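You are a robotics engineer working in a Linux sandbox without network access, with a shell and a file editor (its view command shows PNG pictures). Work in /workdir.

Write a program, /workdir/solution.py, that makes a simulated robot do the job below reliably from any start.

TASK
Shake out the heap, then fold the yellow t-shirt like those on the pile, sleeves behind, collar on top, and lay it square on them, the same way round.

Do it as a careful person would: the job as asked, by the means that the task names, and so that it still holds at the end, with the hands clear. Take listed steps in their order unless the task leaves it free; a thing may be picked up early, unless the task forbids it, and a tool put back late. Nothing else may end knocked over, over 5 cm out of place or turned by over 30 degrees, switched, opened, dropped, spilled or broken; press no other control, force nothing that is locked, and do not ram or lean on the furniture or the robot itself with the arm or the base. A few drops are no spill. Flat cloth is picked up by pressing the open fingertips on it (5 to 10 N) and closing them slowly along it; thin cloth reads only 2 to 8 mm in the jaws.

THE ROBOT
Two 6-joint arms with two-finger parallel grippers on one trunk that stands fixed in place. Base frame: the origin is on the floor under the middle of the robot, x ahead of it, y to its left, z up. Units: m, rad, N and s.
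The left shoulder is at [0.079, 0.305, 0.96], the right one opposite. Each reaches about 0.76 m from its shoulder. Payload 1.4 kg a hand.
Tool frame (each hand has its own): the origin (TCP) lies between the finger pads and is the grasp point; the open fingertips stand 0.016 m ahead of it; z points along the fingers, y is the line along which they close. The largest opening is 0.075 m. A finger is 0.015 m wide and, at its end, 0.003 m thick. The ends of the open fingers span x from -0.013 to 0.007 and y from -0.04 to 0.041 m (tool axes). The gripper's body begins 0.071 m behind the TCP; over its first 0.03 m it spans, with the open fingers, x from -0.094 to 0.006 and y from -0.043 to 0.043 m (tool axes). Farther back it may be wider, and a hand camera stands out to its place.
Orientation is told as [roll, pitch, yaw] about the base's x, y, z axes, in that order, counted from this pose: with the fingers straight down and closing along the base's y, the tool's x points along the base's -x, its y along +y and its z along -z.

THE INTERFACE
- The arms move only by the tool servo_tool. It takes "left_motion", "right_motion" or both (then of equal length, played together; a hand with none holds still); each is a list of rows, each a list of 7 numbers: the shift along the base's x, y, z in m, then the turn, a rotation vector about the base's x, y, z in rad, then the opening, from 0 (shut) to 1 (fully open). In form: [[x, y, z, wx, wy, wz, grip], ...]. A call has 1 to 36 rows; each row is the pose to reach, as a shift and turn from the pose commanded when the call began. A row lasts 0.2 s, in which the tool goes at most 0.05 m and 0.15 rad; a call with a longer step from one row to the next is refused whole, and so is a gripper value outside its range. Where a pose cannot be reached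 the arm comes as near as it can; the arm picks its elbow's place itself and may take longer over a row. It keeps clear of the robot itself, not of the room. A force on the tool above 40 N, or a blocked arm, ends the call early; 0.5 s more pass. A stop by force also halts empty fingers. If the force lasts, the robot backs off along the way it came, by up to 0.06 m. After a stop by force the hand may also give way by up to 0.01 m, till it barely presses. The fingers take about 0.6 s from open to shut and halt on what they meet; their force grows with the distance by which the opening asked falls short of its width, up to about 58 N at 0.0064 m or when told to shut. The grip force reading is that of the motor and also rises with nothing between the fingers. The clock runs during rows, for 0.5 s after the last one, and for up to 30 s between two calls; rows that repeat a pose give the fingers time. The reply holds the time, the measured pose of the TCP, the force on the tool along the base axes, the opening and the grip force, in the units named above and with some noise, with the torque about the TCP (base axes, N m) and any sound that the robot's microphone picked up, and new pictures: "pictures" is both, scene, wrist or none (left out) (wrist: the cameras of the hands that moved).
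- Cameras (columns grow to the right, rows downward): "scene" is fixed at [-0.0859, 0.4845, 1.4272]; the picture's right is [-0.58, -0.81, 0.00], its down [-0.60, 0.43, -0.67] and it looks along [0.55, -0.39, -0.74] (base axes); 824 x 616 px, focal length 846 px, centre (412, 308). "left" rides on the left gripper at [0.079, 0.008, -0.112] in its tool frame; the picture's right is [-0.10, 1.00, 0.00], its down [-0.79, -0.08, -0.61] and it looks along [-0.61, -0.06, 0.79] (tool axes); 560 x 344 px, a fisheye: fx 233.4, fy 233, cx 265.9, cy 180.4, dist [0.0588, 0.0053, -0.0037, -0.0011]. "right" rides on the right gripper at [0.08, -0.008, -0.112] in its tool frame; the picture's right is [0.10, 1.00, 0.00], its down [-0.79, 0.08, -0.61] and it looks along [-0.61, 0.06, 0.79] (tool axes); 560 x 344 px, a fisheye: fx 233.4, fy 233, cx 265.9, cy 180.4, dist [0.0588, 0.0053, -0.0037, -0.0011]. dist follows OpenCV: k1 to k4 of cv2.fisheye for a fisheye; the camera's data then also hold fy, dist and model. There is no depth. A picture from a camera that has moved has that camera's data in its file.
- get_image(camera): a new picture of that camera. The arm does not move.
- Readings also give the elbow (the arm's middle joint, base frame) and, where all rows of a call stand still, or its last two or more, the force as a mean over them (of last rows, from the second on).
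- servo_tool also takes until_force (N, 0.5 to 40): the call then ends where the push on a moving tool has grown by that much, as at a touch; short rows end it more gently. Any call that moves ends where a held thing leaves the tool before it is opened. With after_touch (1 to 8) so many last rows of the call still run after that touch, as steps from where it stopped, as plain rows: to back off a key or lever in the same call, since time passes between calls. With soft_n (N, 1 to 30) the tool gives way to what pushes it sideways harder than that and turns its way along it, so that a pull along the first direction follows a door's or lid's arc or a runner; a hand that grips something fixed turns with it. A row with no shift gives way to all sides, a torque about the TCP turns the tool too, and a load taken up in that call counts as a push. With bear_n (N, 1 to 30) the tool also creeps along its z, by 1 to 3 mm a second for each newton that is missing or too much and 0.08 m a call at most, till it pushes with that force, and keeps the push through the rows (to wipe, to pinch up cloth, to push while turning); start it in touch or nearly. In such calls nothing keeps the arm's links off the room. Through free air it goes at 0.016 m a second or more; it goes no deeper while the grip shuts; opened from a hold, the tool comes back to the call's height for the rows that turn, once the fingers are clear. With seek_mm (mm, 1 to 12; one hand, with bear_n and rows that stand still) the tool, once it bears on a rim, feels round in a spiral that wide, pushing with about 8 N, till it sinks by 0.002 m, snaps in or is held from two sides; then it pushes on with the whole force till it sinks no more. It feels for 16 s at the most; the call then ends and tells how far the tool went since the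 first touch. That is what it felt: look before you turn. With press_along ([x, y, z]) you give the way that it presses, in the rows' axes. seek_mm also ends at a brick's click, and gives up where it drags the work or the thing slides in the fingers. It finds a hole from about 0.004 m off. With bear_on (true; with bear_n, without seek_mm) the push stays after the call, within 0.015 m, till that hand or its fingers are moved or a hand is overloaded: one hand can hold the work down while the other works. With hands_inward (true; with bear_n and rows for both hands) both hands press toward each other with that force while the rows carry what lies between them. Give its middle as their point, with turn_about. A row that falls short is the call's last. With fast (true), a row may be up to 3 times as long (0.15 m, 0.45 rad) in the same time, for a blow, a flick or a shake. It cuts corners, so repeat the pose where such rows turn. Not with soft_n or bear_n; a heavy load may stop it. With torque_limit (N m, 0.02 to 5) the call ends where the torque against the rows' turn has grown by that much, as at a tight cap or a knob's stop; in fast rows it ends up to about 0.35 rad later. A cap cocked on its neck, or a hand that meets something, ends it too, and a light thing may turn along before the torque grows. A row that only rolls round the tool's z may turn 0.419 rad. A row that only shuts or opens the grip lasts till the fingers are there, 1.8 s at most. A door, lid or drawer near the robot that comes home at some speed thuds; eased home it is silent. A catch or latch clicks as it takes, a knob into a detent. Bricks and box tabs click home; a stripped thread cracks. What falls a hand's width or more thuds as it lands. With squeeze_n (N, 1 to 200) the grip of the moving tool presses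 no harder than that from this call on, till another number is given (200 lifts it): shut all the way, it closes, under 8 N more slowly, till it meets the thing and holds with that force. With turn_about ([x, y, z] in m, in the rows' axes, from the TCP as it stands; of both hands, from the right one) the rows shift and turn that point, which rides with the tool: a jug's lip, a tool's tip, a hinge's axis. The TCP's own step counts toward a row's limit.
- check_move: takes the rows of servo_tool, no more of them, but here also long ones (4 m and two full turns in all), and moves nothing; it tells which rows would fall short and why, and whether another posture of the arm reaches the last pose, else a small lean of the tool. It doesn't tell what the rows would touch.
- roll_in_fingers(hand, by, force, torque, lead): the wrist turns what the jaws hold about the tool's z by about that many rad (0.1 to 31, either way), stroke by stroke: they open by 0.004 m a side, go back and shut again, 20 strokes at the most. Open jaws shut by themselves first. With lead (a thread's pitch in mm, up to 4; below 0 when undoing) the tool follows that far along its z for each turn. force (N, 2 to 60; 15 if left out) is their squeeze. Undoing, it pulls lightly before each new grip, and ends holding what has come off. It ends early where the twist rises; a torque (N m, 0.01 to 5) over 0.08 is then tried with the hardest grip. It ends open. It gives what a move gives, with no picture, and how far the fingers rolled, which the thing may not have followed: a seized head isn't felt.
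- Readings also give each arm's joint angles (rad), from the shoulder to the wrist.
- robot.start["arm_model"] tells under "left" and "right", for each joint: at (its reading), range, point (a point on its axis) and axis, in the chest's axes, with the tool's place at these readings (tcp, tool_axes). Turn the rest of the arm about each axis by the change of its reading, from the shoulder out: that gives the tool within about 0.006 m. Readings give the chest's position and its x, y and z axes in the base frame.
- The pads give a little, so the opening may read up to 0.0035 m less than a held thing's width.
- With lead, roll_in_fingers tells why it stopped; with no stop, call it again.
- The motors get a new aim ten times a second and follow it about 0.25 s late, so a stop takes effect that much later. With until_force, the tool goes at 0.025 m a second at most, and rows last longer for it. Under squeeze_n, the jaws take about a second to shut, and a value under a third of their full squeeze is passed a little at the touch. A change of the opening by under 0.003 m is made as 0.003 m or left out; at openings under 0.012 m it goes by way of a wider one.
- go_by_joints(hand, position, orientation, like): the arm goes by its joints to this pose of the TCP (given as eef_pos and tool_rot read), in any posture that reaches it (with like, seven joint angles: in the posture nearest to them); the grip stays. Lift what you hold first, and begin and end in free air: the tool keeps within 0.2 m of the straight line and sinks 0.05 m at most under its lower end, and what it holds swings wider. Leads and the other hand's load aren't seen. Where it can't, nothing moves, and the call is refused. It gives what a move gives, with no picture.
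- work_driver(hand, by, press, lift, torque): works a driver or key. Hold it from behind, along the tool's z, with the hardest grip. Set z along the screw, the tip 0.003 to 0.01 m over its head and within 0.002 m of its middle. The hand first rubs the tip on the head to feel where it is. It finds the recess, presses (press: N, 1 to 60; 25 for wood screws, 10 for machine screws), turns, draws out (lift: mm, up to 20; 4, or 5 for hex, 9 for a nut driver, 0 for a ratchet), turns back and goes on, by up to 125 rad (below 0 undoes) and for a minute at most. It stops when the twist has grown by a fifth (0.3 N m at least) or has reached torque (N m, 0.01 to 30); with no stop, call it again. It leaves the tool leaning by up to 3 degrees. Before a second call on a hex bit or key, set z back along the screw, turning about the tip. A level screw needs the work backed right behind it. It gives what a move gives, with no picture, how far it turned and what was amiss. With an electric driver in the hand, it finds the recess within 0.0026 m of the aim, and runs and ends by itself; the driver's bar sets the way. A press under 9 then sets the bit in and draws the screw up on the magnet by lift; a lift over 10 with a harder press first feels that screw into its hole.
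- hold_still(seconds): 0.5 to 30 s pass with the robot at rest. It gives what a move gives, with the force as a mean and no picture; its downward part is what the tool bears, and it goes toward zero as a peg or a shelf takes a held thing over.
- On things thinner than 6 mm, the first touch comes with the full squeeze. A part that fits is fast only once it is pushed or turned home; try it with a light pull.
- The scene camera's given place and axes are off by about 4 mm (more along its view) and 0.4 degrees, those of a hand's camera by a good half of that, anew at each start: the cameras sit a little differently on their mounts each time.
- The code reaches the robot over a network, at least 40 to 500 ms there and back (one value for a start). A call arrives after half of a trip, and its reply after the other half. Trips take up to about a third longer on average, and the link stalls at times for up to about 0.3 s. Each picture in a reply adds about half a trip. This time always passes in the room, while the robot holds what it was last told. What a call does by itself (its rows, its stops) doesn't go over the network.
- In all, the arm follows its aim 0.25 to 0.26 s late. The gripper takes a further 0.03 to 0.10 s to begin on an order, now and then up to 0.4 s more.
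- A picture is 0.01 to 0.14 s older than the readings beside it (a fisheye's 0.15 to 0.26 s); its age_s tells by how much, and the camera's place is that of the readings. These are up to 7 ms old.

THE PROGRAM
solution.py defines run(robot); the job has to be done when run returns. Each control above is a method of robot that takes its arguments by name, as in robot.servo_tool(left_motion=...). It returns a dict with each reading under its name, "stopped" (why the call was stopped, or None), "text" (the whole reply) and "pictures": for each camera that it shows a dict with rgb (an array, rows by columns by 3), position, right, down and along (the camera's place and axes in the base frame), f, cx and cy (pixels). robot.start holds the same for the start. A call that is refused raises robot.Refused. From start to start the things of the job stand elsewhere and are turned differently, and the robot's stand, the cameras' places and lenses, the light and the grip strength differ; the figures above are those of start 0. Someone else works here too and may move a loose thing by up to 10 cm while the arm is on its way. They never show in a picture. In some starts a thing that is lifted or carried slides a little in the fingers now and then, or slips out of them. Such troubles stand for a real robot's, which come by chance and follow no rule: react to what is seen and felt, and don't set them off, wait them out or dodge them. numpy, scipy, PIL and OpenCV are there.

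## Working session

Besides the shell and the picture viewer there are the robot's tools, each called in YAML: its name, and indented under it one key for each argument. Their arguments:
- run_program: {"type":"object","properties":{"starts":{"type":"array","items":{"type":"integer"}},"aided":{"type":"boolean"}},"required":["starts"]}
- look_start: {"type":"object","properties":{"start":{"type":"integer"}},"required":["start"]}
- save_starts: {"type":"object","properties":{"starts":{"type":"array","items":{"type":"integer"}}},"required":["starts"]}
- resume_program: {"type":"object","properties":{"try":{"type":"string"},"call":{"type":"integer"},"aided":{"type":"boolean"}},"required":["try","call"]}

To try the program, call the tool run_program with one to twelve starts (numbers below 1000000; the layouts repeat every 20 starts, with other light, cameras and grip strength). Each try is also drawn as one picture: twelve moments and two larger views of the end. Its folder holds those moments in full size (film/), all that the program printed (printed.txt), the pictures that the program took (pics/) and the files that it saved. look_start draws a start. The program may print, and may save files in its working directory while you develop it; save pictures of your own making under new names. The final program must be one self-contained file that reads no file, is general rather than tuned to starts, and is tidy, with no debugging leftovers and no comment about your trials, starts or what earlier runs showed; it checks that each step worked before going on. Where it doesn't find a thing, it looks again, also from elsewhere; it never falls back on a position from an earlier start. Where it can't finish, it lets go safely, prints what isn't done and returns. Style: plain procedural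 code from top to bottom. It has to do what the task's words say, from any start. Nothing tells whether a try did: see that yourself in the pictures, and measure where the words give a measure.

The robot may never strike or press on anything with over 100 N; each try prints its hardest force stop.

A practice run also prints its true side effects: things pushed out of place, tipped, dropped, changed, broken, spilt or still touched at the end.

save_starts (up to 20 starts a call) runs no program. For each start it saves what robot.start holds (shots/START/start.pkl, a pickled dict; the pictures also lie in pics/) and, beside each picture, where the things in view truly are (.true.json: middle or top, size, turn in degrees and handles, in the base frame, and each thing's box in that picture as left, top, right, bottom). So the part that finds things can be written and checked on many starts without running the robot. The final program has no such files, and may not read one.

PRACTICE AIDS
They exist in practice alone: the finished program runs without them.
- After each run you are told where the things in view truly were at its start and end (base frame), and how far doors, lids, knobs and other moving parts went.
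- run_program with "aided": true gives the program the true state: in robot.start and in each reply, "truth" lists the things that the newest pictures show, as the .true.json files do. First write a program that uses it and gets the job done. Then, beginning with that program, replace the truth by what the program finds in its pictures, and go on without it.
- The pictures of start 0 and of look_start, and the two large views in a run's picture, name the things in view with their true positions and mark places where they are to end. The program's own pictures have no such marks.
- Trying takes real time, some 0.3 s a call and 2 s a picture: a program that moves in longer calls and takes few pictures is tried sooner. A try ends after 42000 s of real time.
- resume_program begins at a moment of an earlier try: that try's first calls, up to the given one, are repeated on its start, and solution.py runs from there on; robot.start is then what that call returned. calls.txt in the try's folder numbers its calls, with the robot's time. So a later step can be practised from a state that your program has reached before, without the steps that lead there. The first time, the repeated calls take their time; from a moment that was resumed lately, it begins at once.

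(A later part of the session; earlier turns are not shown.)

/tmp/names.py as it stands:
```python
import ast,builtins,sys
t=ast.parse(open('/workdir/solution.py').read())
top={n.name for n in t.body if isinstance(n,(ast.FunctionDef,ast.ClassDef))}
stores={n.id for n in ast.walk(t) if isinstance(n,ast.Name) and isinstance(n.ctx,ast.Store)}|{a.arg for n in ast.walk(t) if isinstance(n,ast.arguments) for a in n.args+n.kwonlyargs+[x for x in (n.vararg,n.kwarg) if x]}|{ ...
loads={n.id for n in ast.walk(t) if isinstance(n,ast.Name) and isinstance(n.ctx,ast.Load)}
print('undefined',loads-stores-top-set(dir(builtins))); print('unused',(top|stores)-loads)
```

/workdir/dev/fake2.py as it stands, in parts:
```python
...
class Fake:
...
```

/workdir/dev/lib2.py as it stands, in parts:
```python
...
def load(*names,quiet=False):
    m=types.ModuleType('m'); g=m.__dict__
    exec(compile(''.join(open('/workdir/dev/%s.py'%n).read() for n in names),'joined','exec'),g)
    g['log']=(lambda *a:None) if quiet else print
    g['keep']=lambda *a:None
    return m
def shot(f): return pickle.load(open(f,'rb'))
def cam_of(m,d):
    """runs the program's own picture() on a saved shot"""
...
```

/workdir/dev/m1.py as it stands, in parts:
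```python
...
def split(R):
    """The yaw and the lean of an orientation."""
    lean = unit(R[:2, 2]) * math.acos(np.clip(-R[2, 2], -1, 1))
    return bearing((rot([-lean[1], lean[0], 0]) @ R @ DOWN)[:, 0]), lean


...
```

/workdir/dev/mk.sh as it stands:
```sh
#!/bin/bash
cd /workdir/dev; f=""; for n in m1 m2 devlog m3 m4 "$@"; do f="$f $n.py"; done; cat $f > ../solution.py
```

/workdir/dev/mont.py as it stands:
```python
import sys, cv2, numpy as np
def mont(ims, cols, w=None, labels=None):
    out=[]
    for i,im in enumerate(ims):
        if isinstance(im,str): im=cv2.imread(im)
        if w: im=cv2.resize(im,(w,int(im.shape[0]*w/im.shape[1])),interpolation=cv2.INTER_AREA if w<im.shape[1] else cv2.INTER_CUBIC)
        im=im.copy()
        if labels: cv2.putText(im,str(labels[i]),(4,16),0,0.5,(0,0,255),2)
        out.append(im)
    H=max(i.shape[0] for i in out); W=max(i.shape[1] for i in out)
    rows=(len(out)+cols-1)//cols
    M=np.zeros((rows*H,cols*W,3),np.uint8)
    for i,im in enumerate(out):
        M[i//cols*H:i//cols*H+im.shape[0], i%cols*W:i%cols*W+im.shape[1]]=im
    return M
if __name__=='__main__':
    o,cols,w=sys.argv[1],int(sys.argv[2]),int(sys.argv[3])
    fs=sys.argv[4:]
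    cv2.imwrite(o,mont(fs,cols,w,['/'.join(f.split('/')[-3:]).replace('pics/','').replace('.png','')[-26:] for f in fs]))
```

```bash
cd /workdir; sed -n 1,290p dev/m4.py
```

```text
# ---------------------------------------------------------------- shaking out

def wrists_for(grasps, end):
    """How two hands must lean and roll to take the grasps without the arms meeting; or None.

    The wrists are set against the turn that they will make on the way to the end.
    """
    ends = both(end, 1.22, 0.35)
    turn = wrap(1.22 - bearing(grasps["left"][0] - grasps["right"][0]))
    rolls = {h: (azimuth(h, ends[h]) - azimuth(h, grasps[h][0]) - turn) / 2 for h in HANDS}
    widest, best = 0.01, None
    for leans in (inward(grasps, lean) for lean in (0.15, 0.35, 0.55)):
        found = {h: stance(h, edge + 0.01 * heading(azimuth(h, edge)), way, 0.025, leans[h], rolls[h])
                 for h, (edge, way) in grasps.items()}
        if widest > 0.035 or not all(found.values()):
            break
        gap = min(clearance({h: lifted(h, pose[:2], rise) for h, pose in found.items()}) for rise in (0, 0.06, 0.125))
        log("   room %.3f" % gap)  #DEV
        if gap > widest:
            widest, best = gap, (leans, rolls)
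    return best


def share_out(pair, end):
    """Gives each of two grasps to the hand on its side; or None if the hands cannot take them."""
    grasps = dict(zip(HANDS, sorted(pair, key=lambda grasp: -grasp[0][1])))
    return grasps if wrists_for(grasps, end) else None


def nearest(tips, xy):
    return min(tips, key=lambda tip: norm(tip[0] - xy))[:2]


def lay_by_tip(view, tips, held, tried):
    """Hangs the shirt from one tip and draws it out in a strip, which has its farthest corner for its other end."""
    held = np.array(held if held else [view["outline"].mean(0)])

    def cost(tip):
        edge, _, blunt = tip
        awkward = abs(norm(edge - BASE["left"][:2]) - 0.38) > 0.17
        return blunt - 0.5 * norm(held - edge).min() + 0.2 * awkward + sum(norm(xy - edge) < 0.04 for xy in tried)

    grasp = next(((edge, way) for edge, way, _ in sorted(tips, key=cost) if stance("left", edge, way, 0.033)), None)
    if not grasp:
        raise Trouble("the shirt is out of reach")
    tried.append(grasp[0])
    pinch(view, {"left": grasp}, 0.033, doubt=0.01)
    tried.clear()
    way = lay({"left": np.array([0.42, 0.6, 1.34])}, {"left": np.array([0.42, 0.07])})
    held = [fingertips("left")[:2]]
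    release(["left"], 0.015 * way)
    return held


def take_off_pile(view):
    """Lifts the shirt straight off the pile by its thickest part and lays it on the table."""
    depth = cv2.distanceTransform(view["patch"].astype(np.uint8), cv2.DIST_L2, 5)
    spot = GRID[np.unravel_index(depth.argmax(), depth.shape)]
    way = heading(azimuth("left", spot) - np.pi / 2)
    pinch(view, {"left": (spot - 0.015 * way, way)}, doubt=1)
    snap("left", "pinched")  #DEV
    carry({"left": ([], lifted("left", measured("left"), 0.38))})
    snap("left", "towing")  #DEV
    way = lay({"left": np.array([0.42, 0.6, 1.34])}, {"left": np.array([0.42, 0.15])})
    held = [fingertips("left")[:2]]
    release(["left"], 0.015 * way)
    return held


def take_pair(view, grasps, end, bite=0.022):
    """Pinches with both hands. Gives how far apart they hold the shirt."""
    pinch(view, grasps, bite, *wrists_for(grasps, end))
    return norm(fingertips("left") - fingertips("right"))


def lay_by_pair(view, grasps, end):
    """Hangs the shirt from two tips and lays it away from the robot, so that what hung down lies near."""
    top, end = np.array([0.26, 0.3, 1.21]), np.array(end)
    span = min(take_pair(view, grasps, TIPS_PLACE, 0.028) - 0.005, 0.46)
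    way = lay(both(top, 1.31, span), both(end, 1.31, span))
    held = [fingertips(h)[:2] for h in HANDS]
    release(HANDS, 0.015 * way)
    return held


def lay_by_hem(view, grasps):
    """Hangs the shirt from its hem and lays it flat toward the robot."""
    top, end, span = np.array([0.659, 0.139, 1.23]), HEM_PLACE, SHIRT_WIDTH - 0.035
    span = min(take_pair(view, grasps, HEM_PLACE) + 0.04, span)
    way = lay(both(top, 1.18, span), both(end, 1.18, span), 0.032)
    held = [fingertips(h)[:2] for h in HANDS]
    release(HANDS, 0.015 * way)
    return held


def change_hands(view, grasps):
    """Lays the hem down so that each hand can take the corner that the other one had."""
    top, end, span = np.array([0.33, 0.43, 1.2]), np.array([0.39, 0.3]), SHIRT_WIDTH - 0.035
    span = min(take_pair(view, grasps, HEM_PLACE) + 0.02, span)
    way = lay(both(top, 1.1, span), both(end, 1.05, span))
    pivot = fingertips("right")[:2]
    release(["right"], 0.015 * way)
    play(parking())
    arc = [at(pivot + (span - 0.01) * heading(a), TABLE_Z + 0.035) for a in np.linspace(1.05, -0.92, 7)[1:]]
    carry({"left": (arc[:-1], pose_at("left", arc[-1], turned_yaw("left", arc[-1], -1.97)))}, 0.035)
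    held = [pivot, fingertips("left")[:2]]
    release(["left"], 0.015 * unit(arc[-1] - arc[-2])[:2])
    return held


def edge_near(view, xy, way):
    """A grasp on the edge that lies just behind xy."""
    u, w = local(view["outline"], (xy - 0.02 * way, way)).T
    return view["outline"][np.argmin(np.hypot(2 * u, w))], way


def body_share(view, frame):
    """How much of the place where the body should lie is covered."""
    return share(view["patch"], frame, (-0.14, 0.14), (0.045, 0.36))


def lies_flat(view, frame):
    """Whether the body lies spread out with straight sides and square corners."""
    corner = min(share(view["patch"], frame, (s * 0.095, s * 0.115), (0.005, 0.025)) for s in (1, -1))
    length = min(ends_at(view, frame, s * 0.075)[1] for s in (1, -1))
    bend = max(np.ptp([outermost(view, frame, s, (w - 0.01, w + 0.01))[0] for w in (0.06, 0.12, 0.18)]) for s in (1, -1))
    log("FLAT? body %.3f corner %.2f length %.3f sleeve %.2f bend %.3f" % (body_share(view, frame), corner, length, least_sleeve(view, frame), bend), frame)  #DEV
    return body_share(view, frame) > 0.99 and corner > 0.7 and length > SHIRT_LENGTH - 0.03 and bend < 0.016


def least_sleeve(view, frame):
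    """How much is to be seen of the sleeve that shows less."""
    return min(share(view["patch"], frame, (s * 0.165, s * 0.215), (0.22, 0.42)) for s in (1, -1))


def shoulder_grasps(view, frame):
    """Grasps at the far corners of a shirt that lies in the frame of its hem."""
    u, w = local(view["outline"], frame).T
    ways = [unit(frame[1] + side * left_of(frame[1])) for side in (1, -1)]
    return share_out([(view["outline"][np.argmax(w + side * u)], -way) for side, way in zip((1, -1), ways)], TIPS_PLACE)


def choose_pair(tips, held, last):
    """Grasps at the two ends of a strip; or at the point that hung lowest and the held tip farthest from it."""
    if last == "tip":
        far = max(tips, key=lambda tip: norm(tip[0] - held[0]))[:2]
        near = nearest(tips, held[0])
        log("   strip", norm(far[0] - near[0]))  #DEV
        return share_out((far, near), TIPS_PLACE) if norm(far[0] - near[0]) > 0.43 else None
    depths = np.array([abs(local(tip[0], (held[0], unit(held[1] - held[0])))[0]) for tip in tips])
    peak = tips[np.argmax(depths + [0.4 * norm(tip[0] - held).max() - 0.4 * tip[2] for tip in tips])][:2]
    log("   peak", max(depths), peak)  #DEV
    other = nearest(tips, max(held, key=lambda xy: norm(xy - peak[0])))
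    return share_out((peak, other), TIPS_PLACE) if max(depths) > 0.17 else None


def choose_move(view, tips, hem, held, moves):
    """The two-handed move that follows the moves of this round, and its grasps; None for them if none would help."""
    last, again = moves[-1], moves[-2:] == ["hem", "hem"]
    face_up = print_of(view, view["yellow"])[1] > 0.002
    if hem and last == "hem":
        frame = square_up(view, hem[0], (1, -1))
        if body_share(view, frame) < 0.93:
            return "hem", None
        if not face_up and "shoulders" not in moves and (again or least_sleeve(view, frame) < 0.03):
            grasps = shoulder_grasps(view, frame)
            if grasps:
                return "shoulders", grasps
    if hem and (face_up or not again):
        frame, width = hem
        corners = [(world([u, ends_at(view, frame, u)[0]], frame), frame[1]) for u in (width / 2 - 0.02, 0.02 - width / 2)]
        grasps = share_out(corners, HEM_PLACE)
        if grasps:
            return "change" if last != "change" and face_up != (grasps["right"] is corners[0]) else "hem", grasps
    if last in ("hem", "change") and not again:
        return "hem", share_out([edge_near(view, xy, left_of(unit(held[1] - held[0]))) for xy in held], HEM_PLACE)
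    if moves[-2:] == ["tip", "tip"] or last == "pair" and moves.count("pair") < 3:
        return "pair", choose_pair(tips, held, last)
    return "pair", None


def shake_out():
    """Lifts, shakes and lays the shirt until it lies flat on its front, hem near. Gives the view and the hem's frame."""
    moves, held, tried = ["heap"], [], []
    while S["reply"]["t"] < TIME_LIMIT:
        last = moves[-1]
        try:
            view = overview("after_%s" % last, TABLE_Z + (0.004 if last == "hem" else 0.008))
            if S["pile"] and off_pile(view["outline"], S["pile"]).min() < 0.01:
                held, moves = take_off_pile(overview("onpile", PILE_Z, spin_for(S["pile"][0]))), ["heap"]
                continue
            tips = find_tips(view)
            hem = last not in ("heap", "tip") and find_hem(view, tips, [np.mean(held, 0)] if last in ("hem", "change") else [])
            log("STATE", last, "hem", hem or None, "area %.3f" % (view["patch"].sum() * CELL ** 2), "print", print_of(view, view["yellow"])[1])  #DEV
            if hem and last == "hem" and print_of(view, view["yellow"])[1] < 0.0003:
                frame = square_up(view, hem[0], (1, -1))
                if lies_flat(view, frame) and least_sleeve(view, frame) > (0.03 if "shoulders" in moves else 0.08):
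                    return view, frame
            move, grasps = choose_move(view, tips, hem, held, moves)
            if not grasps or moves.count("failed") > 1 or len(moves) > 13:
                spread = view["patch"].sum() * CELL ** 2 > 0.07
                move, moves = "tip", ["tip"] if spread or last == "tip" else []
            log("MOVE", move)  #DEV
            if move == "tip":
                held = lay_by_tip(view, tips, held, tried)
            elif move == "pair":
                held = lay_by_pair(view, grasps, (0.55, 0.187) if last == "tip" else TIPS_PLACE)
            elif move == "shoulders":
                held = lay_by_pair(view, grasps, (0.66, 0.18))
            else:
                held = lay_by_hem(view, grasps) if move == "hem" else change_hands(view, grasps)
            moves.append(move)
        except Trouble as trouble:
            print("While shaking out:", trouble)
            log("TROUBLE", trouble)  #DEV
            let_go()
            moves.append("failed")
    raise Trouble("the shirt would not lie flat")


# ---------------------------------------------------------------- folding

def fold_in(view, frame, side, point, forth, crease):
    """Turns a point of the shirt's edge over onto its back about the crease, and so far forth toward the collar."""
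    way = -side * left_of(frame[1])
    bite = pinch(view, {"left": (world(point, frame), way)})
    move = max(2 * (abs(point[0]) - crease) - bite - 0.022, 0.04) * way + forth * frame[1]
    steps = [(norm(move) * (1 - math.cos(a)) / 2, 0.4 * norm(move) * math.sin(a) + 0.016 * a / np.pi)
             for a in np.linspace(0, np.pi, 7)[1:]]
    turn_over(["left"], unit(move), steps, 0.6, 0.03)
    release(["left"], 0.01 * way)


def fold_side(view, frame, side):
    """Folds one side onto the back: the hem's corner, the sleeve, then whatever still sticks out."""
    flat = (view, frame)
    tucks, misses = 0, 0
    for _ in range(7):
        corner, sleeve, widest = (outermost(view, frame, side, along) for along in ((0.012, 0.035), (0.2, 0.44), (0.02, 0.44)))
        log("WIDTHS", side, np.array([side * outermost(view, frame, side, (w - 0.01, w + 0.01))[0] for w in (0.025, 0.1, 0.2, 0.3, 0.37)]), "corner", corner, "sleeve", sleeve, "widest", widest)  #DEV
        if side * corner[0] > 0.125:
            point, forth, crease = np.array([corner[0], 0.028]), 0.015, 0.092
            log("MOVE corner", side, point)  #DEV
        elif side * sleeve[0] > 0.15:
            point, forth, crease = sleeve, 0.008, 0.0795 + 0.0025 * side
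            along = ends_at(view, frame, sleeve[0] - 0.022 * side)[1] - 0.03 - 0.02 * misses
            if along < sleeve[1]:
                point = outermost(view, frame, side, (along - 0.005, along + 0.005))
            log("MOVE sleeve", side, point)  #DEV
        elif side * widest[0] > (0.107 if tucks < 2 else 0.12):
            along, forth, crease, tucks = np.clip(widest[1], 0.03, 0.37), 0, 0.072, tucks + 1
            point = outermost(view, frame, side, (along - 0.005, along + 0.005))
            log("MOVE tuck", side, point)  #DEV
        else:
            return view, frame
        try:
            fold_in(view, frame, side, point, forth, crease)
        except Trouble as trouble:
            print("While folding a side:", trouble)
            log("TROUBLE", trouble)  #DEV
            let_go()
            misses += 1
        view = overview("side")
        frame = follow(*flat, view, side)
        S["frame"] = frame  #DEV
    raise Trouble("a side would not stay folded")


def near_sides(view, frame):
    """How far the narrow shirt reaches to the left and to the right at its near end."""
    start = ends_at(view, frame, 0)[0]
    return np.array([outermost(view, frame, s, (start, start + 0.05))[0] for s in (1, -1)])


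def take_near_end(view, frame, bite, doubt):
    """Pinches both corners at the near end of the narrow shirt. Gives how far the hands lean to clear each other."""
    sides = near_sides(view, frame)
    half = np.clip((sides[0] - sides[1]) / 2 - 0.018, 0.045, 0.08)
    lean = np.interp(half, [0.045, 0.068], [0.52, 0.3])
    corners = {h: (world([u, ends_at(view, frame, u)[0]], frame), frame[1])
               for h, u in zip(HANDS, sides.mean() + np.array([half, -half]))}
    log("NEAR", half, [local(c[0], frame) for c in corners.values()])  #DEV
    pinch(view, corners, bite, inward(corners, lean), doubt=doubt)
    return lean


def fold_in_half(view, frame):
    """Folds the hem onto the shoulders. Lifting it first draws the shirt nearer."""
    log("MOVE half")  #DEV
    hem, shoulders = (world([np.mean([outermost(view, frame, s, (w - 0.03, w + 0.03))[0] for s in (1, -1)]), w], frame)
```

```bash
cd /workdir; sed -n 291,540p dev/m4.py
```

```text
                      for w in (0.03, 0.35))
    log("AXIS", local(hem, frame), local(shoulders, frame))  #DEV
    frame = (hem - 0.03 * frame[1], unit(shoulders - hem))
    length = np.mean([np.ptp(ends_at(view, frame, u)) for u in (0.06, -0.06)])
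    far = 0.307 + 1.2 * np.clip(length - 0.42, -0.02, 0.02)
    log("LENGTH", length, far)  #DEV
    take_near_end(view, frame, 0.026, 0.007)
    steps = [(part * far, height) for part, height in ((0, 0.18), (0.32, 0.175), (0.65, 0.15), (0.87, 0.085), (1, 0.025))]
    turn_over(HANDS, frame[1], steps, 0.3, 0.04)
    release(HANDS, 0.01 * frame[1])
    view = overview("half", TABLE_Z + 0.015)
    places = local(view["outline"], frame)
    size = np.ptp(places, axis=0)
    log("HALF", size, places.min(0), places.max(0))  #DEV
    if np.any(np.abs(size - [FOLDED_WIDTH, FOLDED_LENGTH]) > 0.06):
        raise Trouble("the fold came out askew")
    return view, (world(places.min(0) + [size[0] / 2, 0], frame), frame[1])


def turn_face_up(view, frame):
    """Lifts the folded shirt by its fold and lays it down on its other side."""
    log("MOVE flip")  #DEV
    slant = take_near_end(view, frame, 0.03, 0.01)
    now = {h: measured(h) for h in HANDS}
    across = (now["left"][0] - now["right"][0])[:2]
    up, down = {}, {}
    for h, side in zip(HANDS, (1, -1)):
        yaw = split(now[h][1])[0] + bearing(left_of(RUNWAY[1])) - bearing(across)
        lean = -slant * side * left_of(RUNWAY[1])
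        top, *via, end = (at(world([side * (norm(across) / 2 + 0.002), along], RUNWAY), z)
                          for along, z in ((0, 0.985), (0.09, 0.915), (0.21, 0.805), (0.258, 0.772)))
        up[h] = ([now[h][0] + at(0.05 * frame[1], 0.13), now[h][0] + at(0.03 * frame[1], 0.23)], pose_at(h, top, yaw, lean))
        down[h] = (via, pose_at(h, end, yaw, lean - 0.4 * RUNWAY[1]))
    carry(up, 0.04)
    carry(down, 0.03)
    release(HANDS, 0.01 * RUNWAY[1], 0.03, 0.035 * RUNWAY[1])


# ---------------------------------------------------------------- stacking

def find_pile():
    """The pile's frame, as seen from right above it."""
    def pile_from(spin):
        return find_folded(read_view([look(spin, "pile")], PILE_Z - 0.01), "pale")

    for spin in (1.7, 2.1, 1.3, 0.9, 1.7):
        pile = pile_from(spin)
        if pile and abs(spin - spin_for(pile[0])) > 0.3:
            pile = pile_from(spin_for(pile[0]))
        if pile:
            log("PILE", pile)  #DEV
            return pile
    raise Trouble("the pile is not to be seen")


def goal_on_pile():
    """The pile's frame, moved a little if the shirt's corner would come to lie against the beam."""
    gap = world([-FOLDED_WIDTH / 2, -FOLDED_LENGTH / 2], S["pile"])[1] - BEAM[1][1]
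    return S["pile"][0] + [0, np.clip(0.01 - gap, 0, 0.008)], S["pile"][1]


def launch_path(start, way):
    """The fingers' path and the shirt's heading that bring it round to the launch place.

    The shirt follows like a trailer with its axle 0.135 behind the fingers.
    """
    count, first = 60, bearing(way)
    last = first + 2 + wrap(bearing(-LAUNCH[1]) - first - 2)

    def unroll(x):
        angles = np.interp(np.linspace(0, 1, count), np.linspace(0, 1, len(x)), [first, *x[1:]])
        ways = heading(angles)
        return start + (np.cumsum(ways, 0) - way) * x[0] / (count - 1) + 0.135 * (ways - way), angles

    def faults(x):
        path, angles = unroll(x)
        return np.concatenate([200 * (path[-1] - LAUNCH[0]), [x[0], 10 * (angles[-1] - last)],
                               0.15 * np.diff(angles) / math.sqrt(x[0] / count),
                               40 * np.maximum(norm(path - BASE["left"][:2]) - 0.6, 0)])

    guess = [1.3 * norm(LAUNCH[0] - start) + 0.1, *np.linspace(first, last, 12)[1:]]
    return unroll(least_squares(faults, guess, bounds=([0.02] + [-np.inf] * 11, np.inf)).x)


def take_fold(view, folded, offset, bite, lean):
    """Pinches the fold so far to the right of its middle, the fingers leaning to the right."""
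    across = np.mean(near_sides(view, folded)) - offset
    edge, way = world([across, ends_at(view, folded, across)[0]], folded), folded[1]
    roll = wrap(bearing(way) + np.pi / 2 - azimuth("left", edge))
    return pinch(view, {"left": (edge, way)}, bite, {"left": -lean * left_of(way)}, {"left": roll}, doubt=0.01)


def turn_round(view, folded):
    """Draws the folded shirt flat over the table to the launch place, where its collar points away from the robot."""
    log("MOVE tow")  #DEV
    take_fold(view, folded, 0, 0.03, -0.2)
    carry({"left": ([], lifted("left", measured("left"), 0.022))}, 0.012)
    path, angles = launch_path(fingertips("left")[:2], -folded[1])
    poses, extra = [S["origin"]["left"]], np.zeros(2)
    yaws = split(poses[0][1])[0] + angles - angles[0]
    for xy, yaw, lean in list(zip(path, yaws, -0.3 * left_of(heading(angles))))[1:]:
        p, R = pose_at("left", at(xy, TABLE_Z + 0.038), yaw, lean + 0.7 * extra)
        poses.append((p - 0.016 * (UP + R[:, 2]), R))
        extra = split(R)[1] - lean
    move_held(into_rows({"left": poses}, 0, 0.035))
    release(["left"], opening=0.025, sweep=-0.025 * LAUNCH[1])


def blade_poses(keys):
    """Poses that hold the fold level along the fingers' slanted edges, as nearly as the arm allows.

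    A key is the fingertips' place, the bearing of the collar and how far the fingers lean toward it.
    """
    def pose(key, change):
        way = heading(key[3])
        R = rot(at(-(key[4] + change[1]) * left_of(way), 0)) @ posed(key[3] + np.pi / 2, (change[0] - BLADE_LEAN) * left_of(way))
        return key[:3] - 0.016 * R[:, 2], R

    options = sorted(itertools.product(np.arange(0, 0.7, 0.03), np.arange(-0.6, 0.41, 0.1)), key=lambda c: 4 * c[0] + abs(c[1]))
    changes = [next((c for c in options if allowed("left", *pose(key, c), slack=0.01)), None) for key in keys]
    if None in changes:
        raise Trouble("the pile is out of reach")
    return [pose(*pair) for pair in zip(keys, gaussian_filter1d(np.array(changes), 1.5, axis=0, mode="nearest"))]


def lowering(goal, length, hang, tilt):
    """Keys for the fingers from above the pile's collar down to its fold.

    Where the wrist cannot keep the fold level, the shirt hangs to the left by that tilt.
    """
    return [[*world([-BLADE_OFFSET - 0.009 - (0.007 + 0.07 * tilt) * math.sin(angle),
                     length / 2 - 0.003 + 0.03 * tilt - part * hang * math.cos(angle)], goal),
             PILE_Z + part * hang * math.sin(angle), bearing(goal[1]), 0.4]
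            for part, angle in ((1.15, 1.62), (0.975, 1.57), (0.93, 1.15), (0.93, 0.75), (0.97, 0.4), (1, 0.15))]


def lay_on_pile(view, folded):
    """Lifts the shirt by its fold, sets its collar on the pile's collar and lowers it about that end."""
    log("MOVE lay")  #DEV
    goal, length = goal_on_pile(), np.ptp(local(view["outline"], folded)[:, 1])
    hang = length + 0.005 - take_fold(view, folded, BLADE_OFFSET, 0.052, BLADE_LEAN)
    snap("left", "pinched")  #DEV
    up = [[*fingertips("left") + at(gone * folded[1], rise), bearing(folded[1]), lean]
          for gone, rise, lean in ((0, 0, 0.09), (0.02, 0.1, 0.1), (0.04, 0.16, 0.2), (0.07, 0.24, 0.3))]
    top = blade_poses(np.array(lowering(goal, length, hang, 0)[:1]))[0]
    tilt = max(math.asin(-top[1][2] @ [math.cos(BLADE_LEAN), 0, math.sin(BLADE_LEAN)]), 0)
    down = lowering(goal, length, hang, tilt)
    log("TILT", tilt)  #DEV
    for keys in map(np.array, (up, [up[-1], down[0]], down)):
        steps = np.vstack([np.linspace(a, b, math.ceil(norm(b[:3] - a[:3]) / 0.012) + 1)[1:] for a, b in zip(keys, keys[1:])])
        move_held(into_rows({"left": [S["origin"]["left"]] + blade_poses(steps)}, 0, 0.026))
        snap("left", "towing")  #DEV
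    release(["left"], opening=0.025, sweep=-0.02 * goal[1])
    snap("left", "released")  #DEV
    pat(goal, length)


def pat(frame, length):
    """Presses the fold flat where the fingers have curled it up."""
    for across in (0, -0.055, 0.055):
        low = pose_at("left", at(world([across, 0.025 - length / 2], frame), PILE_Z + 0.026), bearing(frame[1]) + np.pi / 2)
        high = lifted("left", low, 0.06)
        play({"left": line(S["origin"]["left"], high, 0.33) + line(high, low, 0.33, 0.015) + line(low, high, 0.33, 0.03)})


def untidiness(view, folded):
    """The worst of the ways in which the fold differs from those on the pile, as a part of what is tolerable."""
    usual, most = reaches(view, folded)
    sizes = ((usual + most) / 2 - PILE_EDGES).reshape(2, 2).sum(1)
    centring = local(print_of(view, view["yellow"])[0], folded)[0]
    log("CHECK sizes", sizes, "out", most - usual, "print %.3f" % centring)  #DEV
    return np.abs([*sizes / 0.023, *(most - usual) / 0.017, centring / 0.02]).max()


def misfit(view, pile):
    """How badly the shirt lies on the pile, as a part of what is tolerable."""
    folded = find_folded(view, "yellow", bearing(pile[1]) + np.arange(-0.5, 0.51, 0.1))
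    if not folded:
        return np.inf
    edges = np.mean(reaches(view, pile), 0) - PILE_EDGES
    turn = wrap(bearing(folded[1]) - bearing(pile[1]))
    log("FINAL edges", edges, "turn %.2f" % turn)  #DEV
    return np.abs([untidiness(view, folded), *edges / 0.022, turn / 0.15]).max()


def bring_to_launch(leeway):
    """Checks the fold from the front and turns the shirt round. Gives a view of it and its frame."""
    collar, spin = np.pi - 0.3, 0.0
    for _ in range(4):
        view = overview("flipped", TABLE_Z + 0.015, spin)
        folded = find_folded(view, "yellow", collar + np.arange(-1, 1.01, 0.1))
        if not folded:
            raise Trouble("the folded shirt does not show its front")
        if untidiness(view, folded) > leeway:
            raise Trouble("the fold is not neat enough")
        if folded[1] @ LAUNCH[1] > 0.85 and norm(local(folded[0], LAUNCH) - [0, 0.09]) < 0.08:
            return view, folded
        try:
            turn_round(view, folded)
        except Trouble as trouble:
            print("While turning the shirt round:", trouble)
            log("TROUBLE", trouble)  #DEV
            let_go()
        collar, spin = split(measured("left")[1])[0] - np.pi / 2, 0.6
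    raise Trouble("the folded shirt would not turn round")


def stack(leeway):
    """Turns the folded shirt round and lays it on the pile. Gives its misfit there."""
    view, folded = bring_to_launch(leeway)
    S["pile"] = find_pile()
    lay_on_pile(view, folded)
    return misfit(overview("flipped", PILE_Z + 0.015, spin_for(S["pile"][0])), S["pile"])


def run(robot):
    S.update(robot=robot, reply=robot.start, grip={h: 1.0 for h in HANDS}, pile=None, sights=[],
             offsets={h: np.zeros(6) for h in HANDS}, shift={h: np.zeros(3) for h in HANDS})
    S["home"] = inverse("left", *reading("left"))
    S["origin"] = {h: measured(h) for h in HANDS}
    for attempt in itertools.count():
        try:
            view, frame = shake_out()
            for side in (1, -1):
                view, frame = fold_side(view, frame, side)
            turn_face_up(*fold_in_half(view, frame))
            last = S["reply"]["t"] > TIME_LIMIT - 330
            worst = stack(2.5 if last else 1.15 + 0.05 * attempt)
            log("MISFIT %.2f" % worst)  #DEV
            if worst < 1 + 0.05 * attempt:
                return
            print("The shirt does not lie neatly on the pile.")
            if last:
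                return
        except Trouble as trouble:
            print("A step failed:", trouble)
            log("TROUBLE", trouble)  #DEV
            let_go()
            if S["reply"]["t"] > TIME_LIMIT:
                print("The shirt is not folded and stacked.")
                return
        except Exception as e:  #DEV
            import traceback  #DEV
            log(traceback.format_exc())  #DEV
            print(repr(e))  #DEV
            return  #DEV
```

```bash
cd /workdir; bash dev/mk.sh; python /tmp/names.py; cat /tmp/t97.py; ls runs | tail -15; ls
```

```text
undefined set()
unused {'run', 'g', '_'}
"""dry run of every kind of move on logged views, with the wrist off in several ways"""
import sys,time,traceback; sys.path.insert(0,'/workdir/dev')
from fake2 import *
np.set_printoptions(precision=2,suppress=True,linewidth=220)
m=setup()
for run in sys.argv[1:]:
  fs=sorted(glob.glob('runs/%s/shot_*'%run))
  for wrist in ((0.11,0.03,-0.08),(-0.07,-0.03,0.07)):
    r=begin(m,False,wrist); print(run,wrist)
    def V(f,z): return view_of(m,f[5:],z)
    def attempt(name,fn):
        t0,c0=r.r['t'],time.process_time()
        try: m.look(0); fn()
        except m.Trouble as e: print('   TROUBLE',name,e)
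        except Exception: print(name,traceback.format_exc()[-400:])
        out.append('%s %.0f/%.1f'%(name,r.r['t']-t0,time.process_time()-c0))
    out=[]
    v=V([f for f in fs if 'after_heap' in f][0],0.748); attempt('tip',lambda:m.lay_by_tip(v,m.find_tips(v),[],[]))
    v=V([f for f in fs if 'after_hem' in f][-1],0.744); tips=m.find_tips(v); hem=m.find_hem(v,tips,[m.HEM_PLACE]); fr=m.square_up(v,hem[0],(1,-1))
    g=m.share_out([(m.world([u,0],fr),fr[1]) for u in (0.135,-0.135)],m.HEM_PLACE)
    attempt('hem',lambda:m.lay_by_hem(v,g)); attempt('change',lambda:m.change_hands(v,g))
    gs=m.shoulder_grasps(v,fr)
    if gs: attempt('shoulders',lambda:m.lay_by_pair(v,gs,(0.66,0.18)))
    for side in (1,-1):
        attempt('corner',lambda:m.fold_in(v,fr,side,np.array([side*0.157,0.028]),0.015,0.092))
        attempt('sleeve',lambda:m.fold_in(v,fr,side,m.outermost(v,fr,side,(0.2,0.44)),0.008,0.08))
    v2=V([f for f in fs if 'side' in f][-1],0.744); half=[f for f in fs if 'half' in f]
    keepov=m.overview; res=[]
    m.overview=lambda *a:V(half[-1],0.755) if half else v2
    attempt('half',lambda:res.append(m.fold_in_half(v2,fr))); m.overview=keepov
    if res: attempt('flip',lambda:m.turn_face_up(*res[0]))
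    fl=[f for f in fs if 'flipped' in f]
    if len(fl)>2:
        v3=V(fl[0],0.755); attempt('tow',lambda:m.turn_round(v3,m.find_folded(v3,'yellow')))
        v4=V(fl[1],0.755); import json
        t=[t for t in json.load(open('shots/%d/pics/000_scene.true.json'%(int(run.split('start')[1])%20)))['things'] if 'white' in t['name']]
        if t:
            m.S['pile']=(np.array(t[0]['centre'][:2]),m.heading(np.radians(t[0]['yaw']+90))); attempt('lay',lambda:m.lay_on_pile(v4,m.find_folded(v4,'yellow')))
    print('  ',' | '.join(out))
045_start40
046_start40
047_start40
048_start100
048_start101
048_start102
048_start103
048_start105
048_start106
048_start107
048_start108
048_start112
048_start113
048_start114
048_start119
__pycache__
dev
pics
runs
shots
solution.py
start0
view
```

```bash
cd /workdir; cat dev/fake2.py; cat dev/lib2.py | head -80; ls runs/048_start100 | head -80
```

```text
"""A robot that only checks row limits, reach and how near the arms come."""
import sys; sys.path.insert(0,'/workdir/dev')
from lib2 import *
from scipy.spatial.transform import Rotation as Rt
def skeleton(m,h,p,R):
    q=m.inverse(h,p,R); out=m.at(m.heading(q[0]),0); w=lambda a:np.sin(a)*out+np.cos(a)*m.UP
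    a=m.BASE[h]+0.02*out; b=a+0.264*w(q[1]); c=b+0.2522*w(q[1]+q[2]-0.24); d=p-R@m.TOOL; e=p+R@[-0.044,0,-0.08]
    return np.vstack([np.linspace(u,v,8) for u,v in ((a,b),(b,c),(c,d),(d,e),(e,p))]+[p+m.HULL@R.T])
class Fake:
    class Refused(Exception): pass
    def __init__(s,m,sid=10):
        s.m=m; s.start=pickle.load(open(f'/workdir/shots/{sid}/start.pkl','rb')); s.r=dict(s.start); s.r['stopped']=None; s.r['text']=''; s.cam=None; s.verbose=True
        s.pose={h:(np.array(s.r[h+'_eef_pos']),Rt.from_euler('xyz',s.r[h+'_tool_rot']).as_matrix()@m.DOWN) for h in m.HANDS}
    def servo_tool(s,fast=False,**k):
        m=s.m; hs=[h for h in m.HANDS if h+'_motion' in k]; n=len(k[hs[0]+'_motion']); assert n<=36
        p0=dict(s.pose); near=1; notes=set()
        for i in range(n):
            for h in hs:
                r=k[h+'_motion'][i]; p=p0[h][0]+r[:3]; R=m.rot(r[3:6])@p0[h][1]; f=3 if fast else 1
                assert 0<=r[6]<=1
                assert np.linalg.norm(p-s.pose[h][0])<=0.05*f,('step',p,s.pose[h][0]); assert np.linalg.norm(m.rotvec(R@s.pose[h][1].T))<=0.15*f,'turn'
                q=m.inverse(h,p,R)
                if np.any(q<m.LOW-0.025) or np.any(q>m.HIGH+0.025) or q[2]<0.25: notes.add('OUT %s %s %s'%(h,p.round(2),q.round(2)))
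                T=m.true_pose(h,q)
                if m.room(*T)<0.004: notes.add('ROOM %s %.3f'%(h,m.room(*T)))
                if T[0][2]<0.74: notes.add('LOW '+h)
                s.pose[h]=(p,R); s.r[h+'_opening']=max(0.004,r[6]*0.075)
            near=min(near,m.clearance({h:m.true_pose(h,m.inverse(h,*s.pose[h])) for h in m.HANDS}))
        for h in hs:
            p,R=s.pose[h]; s.r[h+'_force']=[0,0,8.]; s.r[h+'_eef_pos']=list(p); s.r[h+'_tool_rot']=list(Rt.from_matrix(R@m.DOWN).as_euler('xyz'))
        s.r['t']+=0.2*n+0.7
        if s.verbose or notes or near<0.02: print('  t=%.1f n=%d'%(s.r['t'],n),*['%s %s y%.1f l%s'%(h[0],s.pose[h][0].round(3),m.split(s.pose[h][1])[0],m.split(s.pose[h][1])[1].round(1)) for h in hs],'near %.3f'%near,list(notes)[:2] or '')
        return dict(s.r)
    def get_image(s,camera): return dict(pictures={camera:s.start['pictures'][camera]})
def setup(verbose=True):
    m=load('m1','m2','m3','m4',quiet=True); m.snap=lambda *a:None
    m.shift_of=lambda *a:(np.zeros(2),1)
    return m
def view_of(m,f,z=0.744,eps=None):
    old=dict(m.S); cam=cam_of(m,shot(glob.glob('/workdir/runs/'+f)[0])); v=m.read_view([cam],z); m.S.update(old); return v
def begin(m,verbose=True,wrist=(0,0,0),sid=10):
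    r=Fake(m,sid); r.verbose=verbose
    m.S.update(robot=r,reply=r.r,grip={h:1. for h in m.HANDS},pile=None,sights=[],offsets={h:np.zeros(6) for h in m.HANDS},shift={h:np.zeros(3) for h in m.HANDS})
    m.S['home']=m.inverse('left',*m.reading('left')); m.set_offsets(np.array(wrist,float)); m.calibrate=lambda:None
    m.S['origin']={h:m.measured(h) for h in m.HANDS}
    return r
Fake.hold_still=lambda s,seconds:dict(s.r)
import sys,glob,pickle,numpy as np,cv2,types
sys.path.insert(0,'/workdir/dev')
from mont import mont
def load(*names,quiet=False):
    m=types.ModuleType('m'); g=m.__dict__
    exec(compile(''.join(open('/workdir/dev/%s.py'%n).read() for n in names),'joined','exec'),g)
    g['log']=(lambda *a:None) if quiet else print
    g['keep']=lambda *a:None
    return m
def shot(f): return pickle.load(open(f,'rb'))
def cam_of(m,d):
    """runs the program's own picture() on a saved shot"""
    h=d['hand']; p,R=d['pose']
    class Rb:
        def get_image(s,camera): return dict(pictures={h:d['cam']})
    m.S.update(robot=Rb(),reply={h+'_eef_pos':p,h+'_tool_rot':m.Rotation.from_matrix(R@m.DOWN).as_euler('xyz'),h+'_opening':d['opening']})
    cam=m.picture(h)
    calib(m,d)
    return cam
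def calib(m,d):
    m.S.update(offsets={h:np.zeros(6) for h in m.HANDS},shift={h:np.zeros(3) for h in m.HANDS},home=d.get('home',m.inverse('left',np.array([0.29,0.34,0.977]),m.DOWN)))
    if 'wrist' in d: m.set_offsets(d['wrist'])
    elif 'eps' in d: m.set_offsets(np.array([[-0.212,0.773,0.601],[-0.977,-0.168,-0.128],[-0.012,-0.561,0.83]])@d['eps']*[1.2,1,1])
def crop(im,x0=0.1,x1=0.85,y0=-0.1,y1=0.7,scale=1.0):
    i=lambda v:int(round((v+0.25)/0.002))
    im=np.ascontiguousarray(im[max(0,i(y0)):i(y1),max(0,i(x0)):i(x1)].swapaxes(0,1)[::-1,::-1])
    return cv2.resize(im,None,fx=scale,fy=scale,interpolation=cv2.INTER_AREA if scale<1 else cv2.INTER_LINEAR) if scale!=1 else im
def px(xy): return tuple(int(round((v+0.25)/0.002)) for v in xy[:2])
def truth_of(d,name='yellow'):
    for t in d.get('truth') or []:
        if name in t['name']: return t
def name(f): return f.split('/')[-2][4:]+' '+f.split('/')[-1][5:-4].replace('_left','').replace('_right','R')
def box(m,im,frame,hw,w0,w1,col):
    cv2.polylines(im,[np.int32([px(m.world(q,frame)) for q in ((hw,w0),(hw,w1),(-hw,w1),(-hw,w0))])],True,col,1)
calls.txt
film.png
log.txt
printed.txt
shot_001_003_left_after_heap.pkl
shot_002_007_left_hover.pkl
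shot_003_019_scene_hang.pkl
shot_004_031_left_after_tip.pkl
shot_005_035_left_hover.pkl
shot_006_046_scene_hang.pkl
shot_007_057_left_after_tip.pkl
shot_008_059_left_more.pkl
shot_009_063_left_hover.pkl
shot_010_063_right_hover.pkl
shot_011_074_scene_hang.pkl
shot_012_084_left_after_pair.pkl
shot_013_090_left_hover.pkl
shot_014_090_right_hover.pkl
shot_015_096_left_hover.pkl
shot_016_108_scene_hang.pkl
shot_017_118_left_after_pair.pkl
shot_018_121_left_hover.pkl
shot_019_121_right_hover.pkl
shot_020_134_scene_hang.pkl
shot_021_144_left_after_hem.pkl
shot_022_148_left_hover.pkl
shot_023_161_left_side.pkl
shot_024_166_left_hover.pkl
shot_025_179_left_side.pkl
shot_026_184_left_hover.pkl
shot_027_196_left_side.pkl
shot_028_201_left_hover.pkl
shot_029_213_left_side.pkl
shot_030_218_left_hover.pkl
shot_031_218_right_hover.pkl
shot_032_220_right_hover.pkl
shot_033_234_left_half.pkl
shot_034_237_left_hover.pkl
shot_035_237_right_hover.pkl
shot_036_254_left_flipped.pkl
shot_037_261_left_hover.pkl
shot_038_279_left_flipped.pkl
shot_039_283_left_pile.pkl
shot_040_286_left_pileclose.pkl
shot_041_289_left_hover.pkl
shot_042_294_left_pinched.pkl
shot_043_297_left_towing.pkl
shot_044_302_left_towing.pkl
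shot_045_306_left_towing.pkl
shot_046_308_left_released.pkl
shot_047_320_left_flipped.pkl
solution.py
```

```bash
cd /workdir; cat > /tmp/t98.py <<'E'
"""replays the pictures of a run through the whole program on the fake robot"""
import sys,time,traceback; sys.path.insert(0,'/workdir/dev')
from fake2 import *
np.set_printoptions(precision=3,suppress=True,linewidth=220)
for run in sys.argv[1:]:
    m=load('m1','m2','m3','m4',quiet=True); m2=load('m1','m2','m3','m4',quiet=True); m.snap=lambda *a:None
    m.log=lambda *a:(print(*a) if str(a[0]).split()[0] in ('eps','MOVE','CHECK','FINAL','MISFIT','TROUBLE','PILE','NEAR','Traceback') else None)
    fs=[f for f in sorted(glob.glob('runs/%s/shot_*'%run)) if not any(k in f for k in ('scene','pileclose','pinched','towing','released'))]
    pos=[0]
    def picture(hand,tag=''):
        i=pos[0]
        want=(lambda f:'%s_hover'%hand in f) if tag=='hover' else (lambda f:'more' in f) if tag=='more' else (lambda f:'hover' not in f and 'more' not in f)
        while i<len(fs) and not want(fs[i]):
            if tag in('hover','more') and 'hover' not in fs[i] and 'more' not in fs[i]:
                i=max(j for j in range(pos[0]) if want(fs[j]) or (tag=='more' and 'hover' not in fs[j])); return cam_of(m2,shot(fs[i]))
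            i+=1
        if i>=len(fs): raise SystemExit('out of pictures')
        pos[0]=i+1; return cam_of(m2,shot(fs[i]))
    m.picture=picture
    r=Fake(m,int(run.split('start')[1])%20); r.verbose=False; c=time.process_time()
    m.run(r); print(run,'t',r.r['t'],'cpu',time.process_time()-c)
E
python /tmp/t98.py 048_start100 048_start103 2>&1 | cut -c1-200
```

```text
eps [0. 0. 0.]
MOVE tip
eps [-0.005  0.003  0.021]
MOVE tip
eps [-0.002  0.005  0.022]
MOVE pair
eps [-0.018 -0.008  0.009]
MOVE pair
eps [-0.011  0.006  0.012]
MOVE hem
eps [-0.004  0.004  0.019]
MOVE corner 1 [0.159 0.028]
eps [-0.004  0.004  0.019]
MOVE sleeve 1 [0.196 0.314]
eps [-0.002 -0.009  0.027]
MOVE corner -1 [-0.161  0.028]
eps [-0.001 -0.009  0.028]
MOVE sleeve -1 [-0.195  0.31 ]
eps [-0.003 -0.007  0.025]
MOVE half
NEAR 0.062062313956172885 [array([ 0.067, -0.013]), array([-0.058, -0.004])]
  t=203.9 n=5 l [0.297 0.399 0.759] y1.1 l[-0.1 -0.3] r [0.249 0.313 0.755] y1.2 l[0.4 0.7] near 0.017 
  t=207.7 n=7 l [0.4   0.344 0.934] y1.1 l[ 0.1 -0.3] r [0.355 0.26  0.929] y1.2 l[0.4 0.8] near 0.016 
  t=210.0 n=8 l [0.588 0.243 0.784] y1.1 l[ 0.2 -0.2] r [0.545 0.161 0.778] y1.2 l[0.4 0.8] near 0.009 
  t=212.3 n=8 l [0.59  0.245 0.899] y1.1 l[ 0.3 -0.2] r [0.534 0.115 0.892] y1.2 l[0.4 0.8] near 0.007 
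eps [-0.003 -0.007  0.024]
MOVE flip
NEAR 0.06883574416780307 [array([0.075, 0.002]), array([-0.062,  0.   ])]
eps [-0.003 -0.007  0.024]
CHECK sizes [0.    0.007] out [0.01  0.003 0.009 0.006] print -0.014
MOVE tow
eps [-0.003 -0.008  0.025]
CHECK sizes [0.001 0.005] out [0.014 0.002 0.011 0.004] print -0.014
PILE (array([0.071, 0.58 ]), array([0.69 , 0.723]))
MOVE lay
eps [-0.003 -0.008  0.024]
FINAL edges [ 0.008 -0.005  0.014  0.004] turn 0.12
CHECK sizes [-0.001  0.02 ] out [0.002 0.006 0.011 0.001] print -0.006
MISFIT 0.85
048_start100 t 296.3999999999998 cpu 15.597789466000002
eps [0. 0. 0.]
MOVE tip
eps [ 0.045 -0.003 -0.015]
MOVE tip
eps [ 0.052 -0.002 -0.018]
MOVE pair
eps [ 0.05  -0.003 -0.02 ]
MOVE hem
eps [ 0.058 -0.011 -0.007]
MOVE shoulders
eps [ 0.056 -0.022  0.002]
MOVE hem
eps [ 0.055 -0.022  0.002]
MOVE corner 1 [0.155 0.028]
eps [ 0.056 -0.019 -0.003]
MOVE sleeve 1 [0.194 0.321]
eps [ 0.053 -0.013 -0.007]
MOVE tuck 1 [0.113 0.104]
eps [ 0.054 -0.014 -0.009]
MOVE corner -1 [-0.16   0.028]
eps [ 0.056 -0.015 -0.008]
MOVE sleeve -1 [-0.194  0.256]
eps [ 0.055 -0.012 -0.009]
MOVE half
NEAR 0.04892045982896749 [array([ 0.052, -0.006]), array([-0.045,  0.006])]
  t=244.0 n=16 l [0.291 0.377 0.815] y1.0 l[-0.1 -0.4] r [0.258 0.279 0.817] y1.2 l[0.3 0.6] near 0.016 
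  t=245.5 n=4 l [0.291 0.373 0.756] y1.0 l[-0.1 -0.4] r [0.254 0.294 0.755] y1.2 l[0.3 0.6] near 0.016 
  t=249.5 n=8 l [0.413 0.304 0.932] y1.0 l[ 0.  -0.3] r [0.376 0.229 0.925] y1.2 l[0.3 0.7] near 0.017 
  t=251.8 n=8 l [0.587 0.204 0.789] y1.0 l[ 0.2 -0.3] r [0.553 0.133 0.777] y1.2 l[0.3 0.8] near 0.009 
  t=254.1 n=8 l [0.591 0.21  0.906] y1.0 l[ 0.3 -0.3] r [0.546 0.087 0.892] y1.2 l[0.3 0.8] near 0.007 
eps [ 0.054 -0.012 -0.01 ]
MOVE flip
NEAR 0.07045094243947403 [array([0.082, 0.022]), array([-0.058,  0.002])]
eps [ 0.054 -0.012 -0.01 ]
CHECK sizes [-0.015 -0.007] out [0.005 0.006 0.015 0.005] print -0.002
MOVE tow
eps [ 0.054 -0.011 -0.01 ]
CHECK sizes [-0.011 -0.008] out [0.004 0.011 0.011 0.004] print -0.001
PILE (array([-0.   ,  0.598]), array([0.765, 0.644]))
MOVE lay
eps [ 0.054 -0.011 -0.01 ]
FINAL edges [ 0.008 -0.011  0.011 -0.006] turn 0.11
CHECK sizes [-0.003  0.005] out [0.004 0.008 0.015 0.004] print 0.004
MISFIT 0.87
048_start103 t 342.09999999999974 cpu 13.66873347
```

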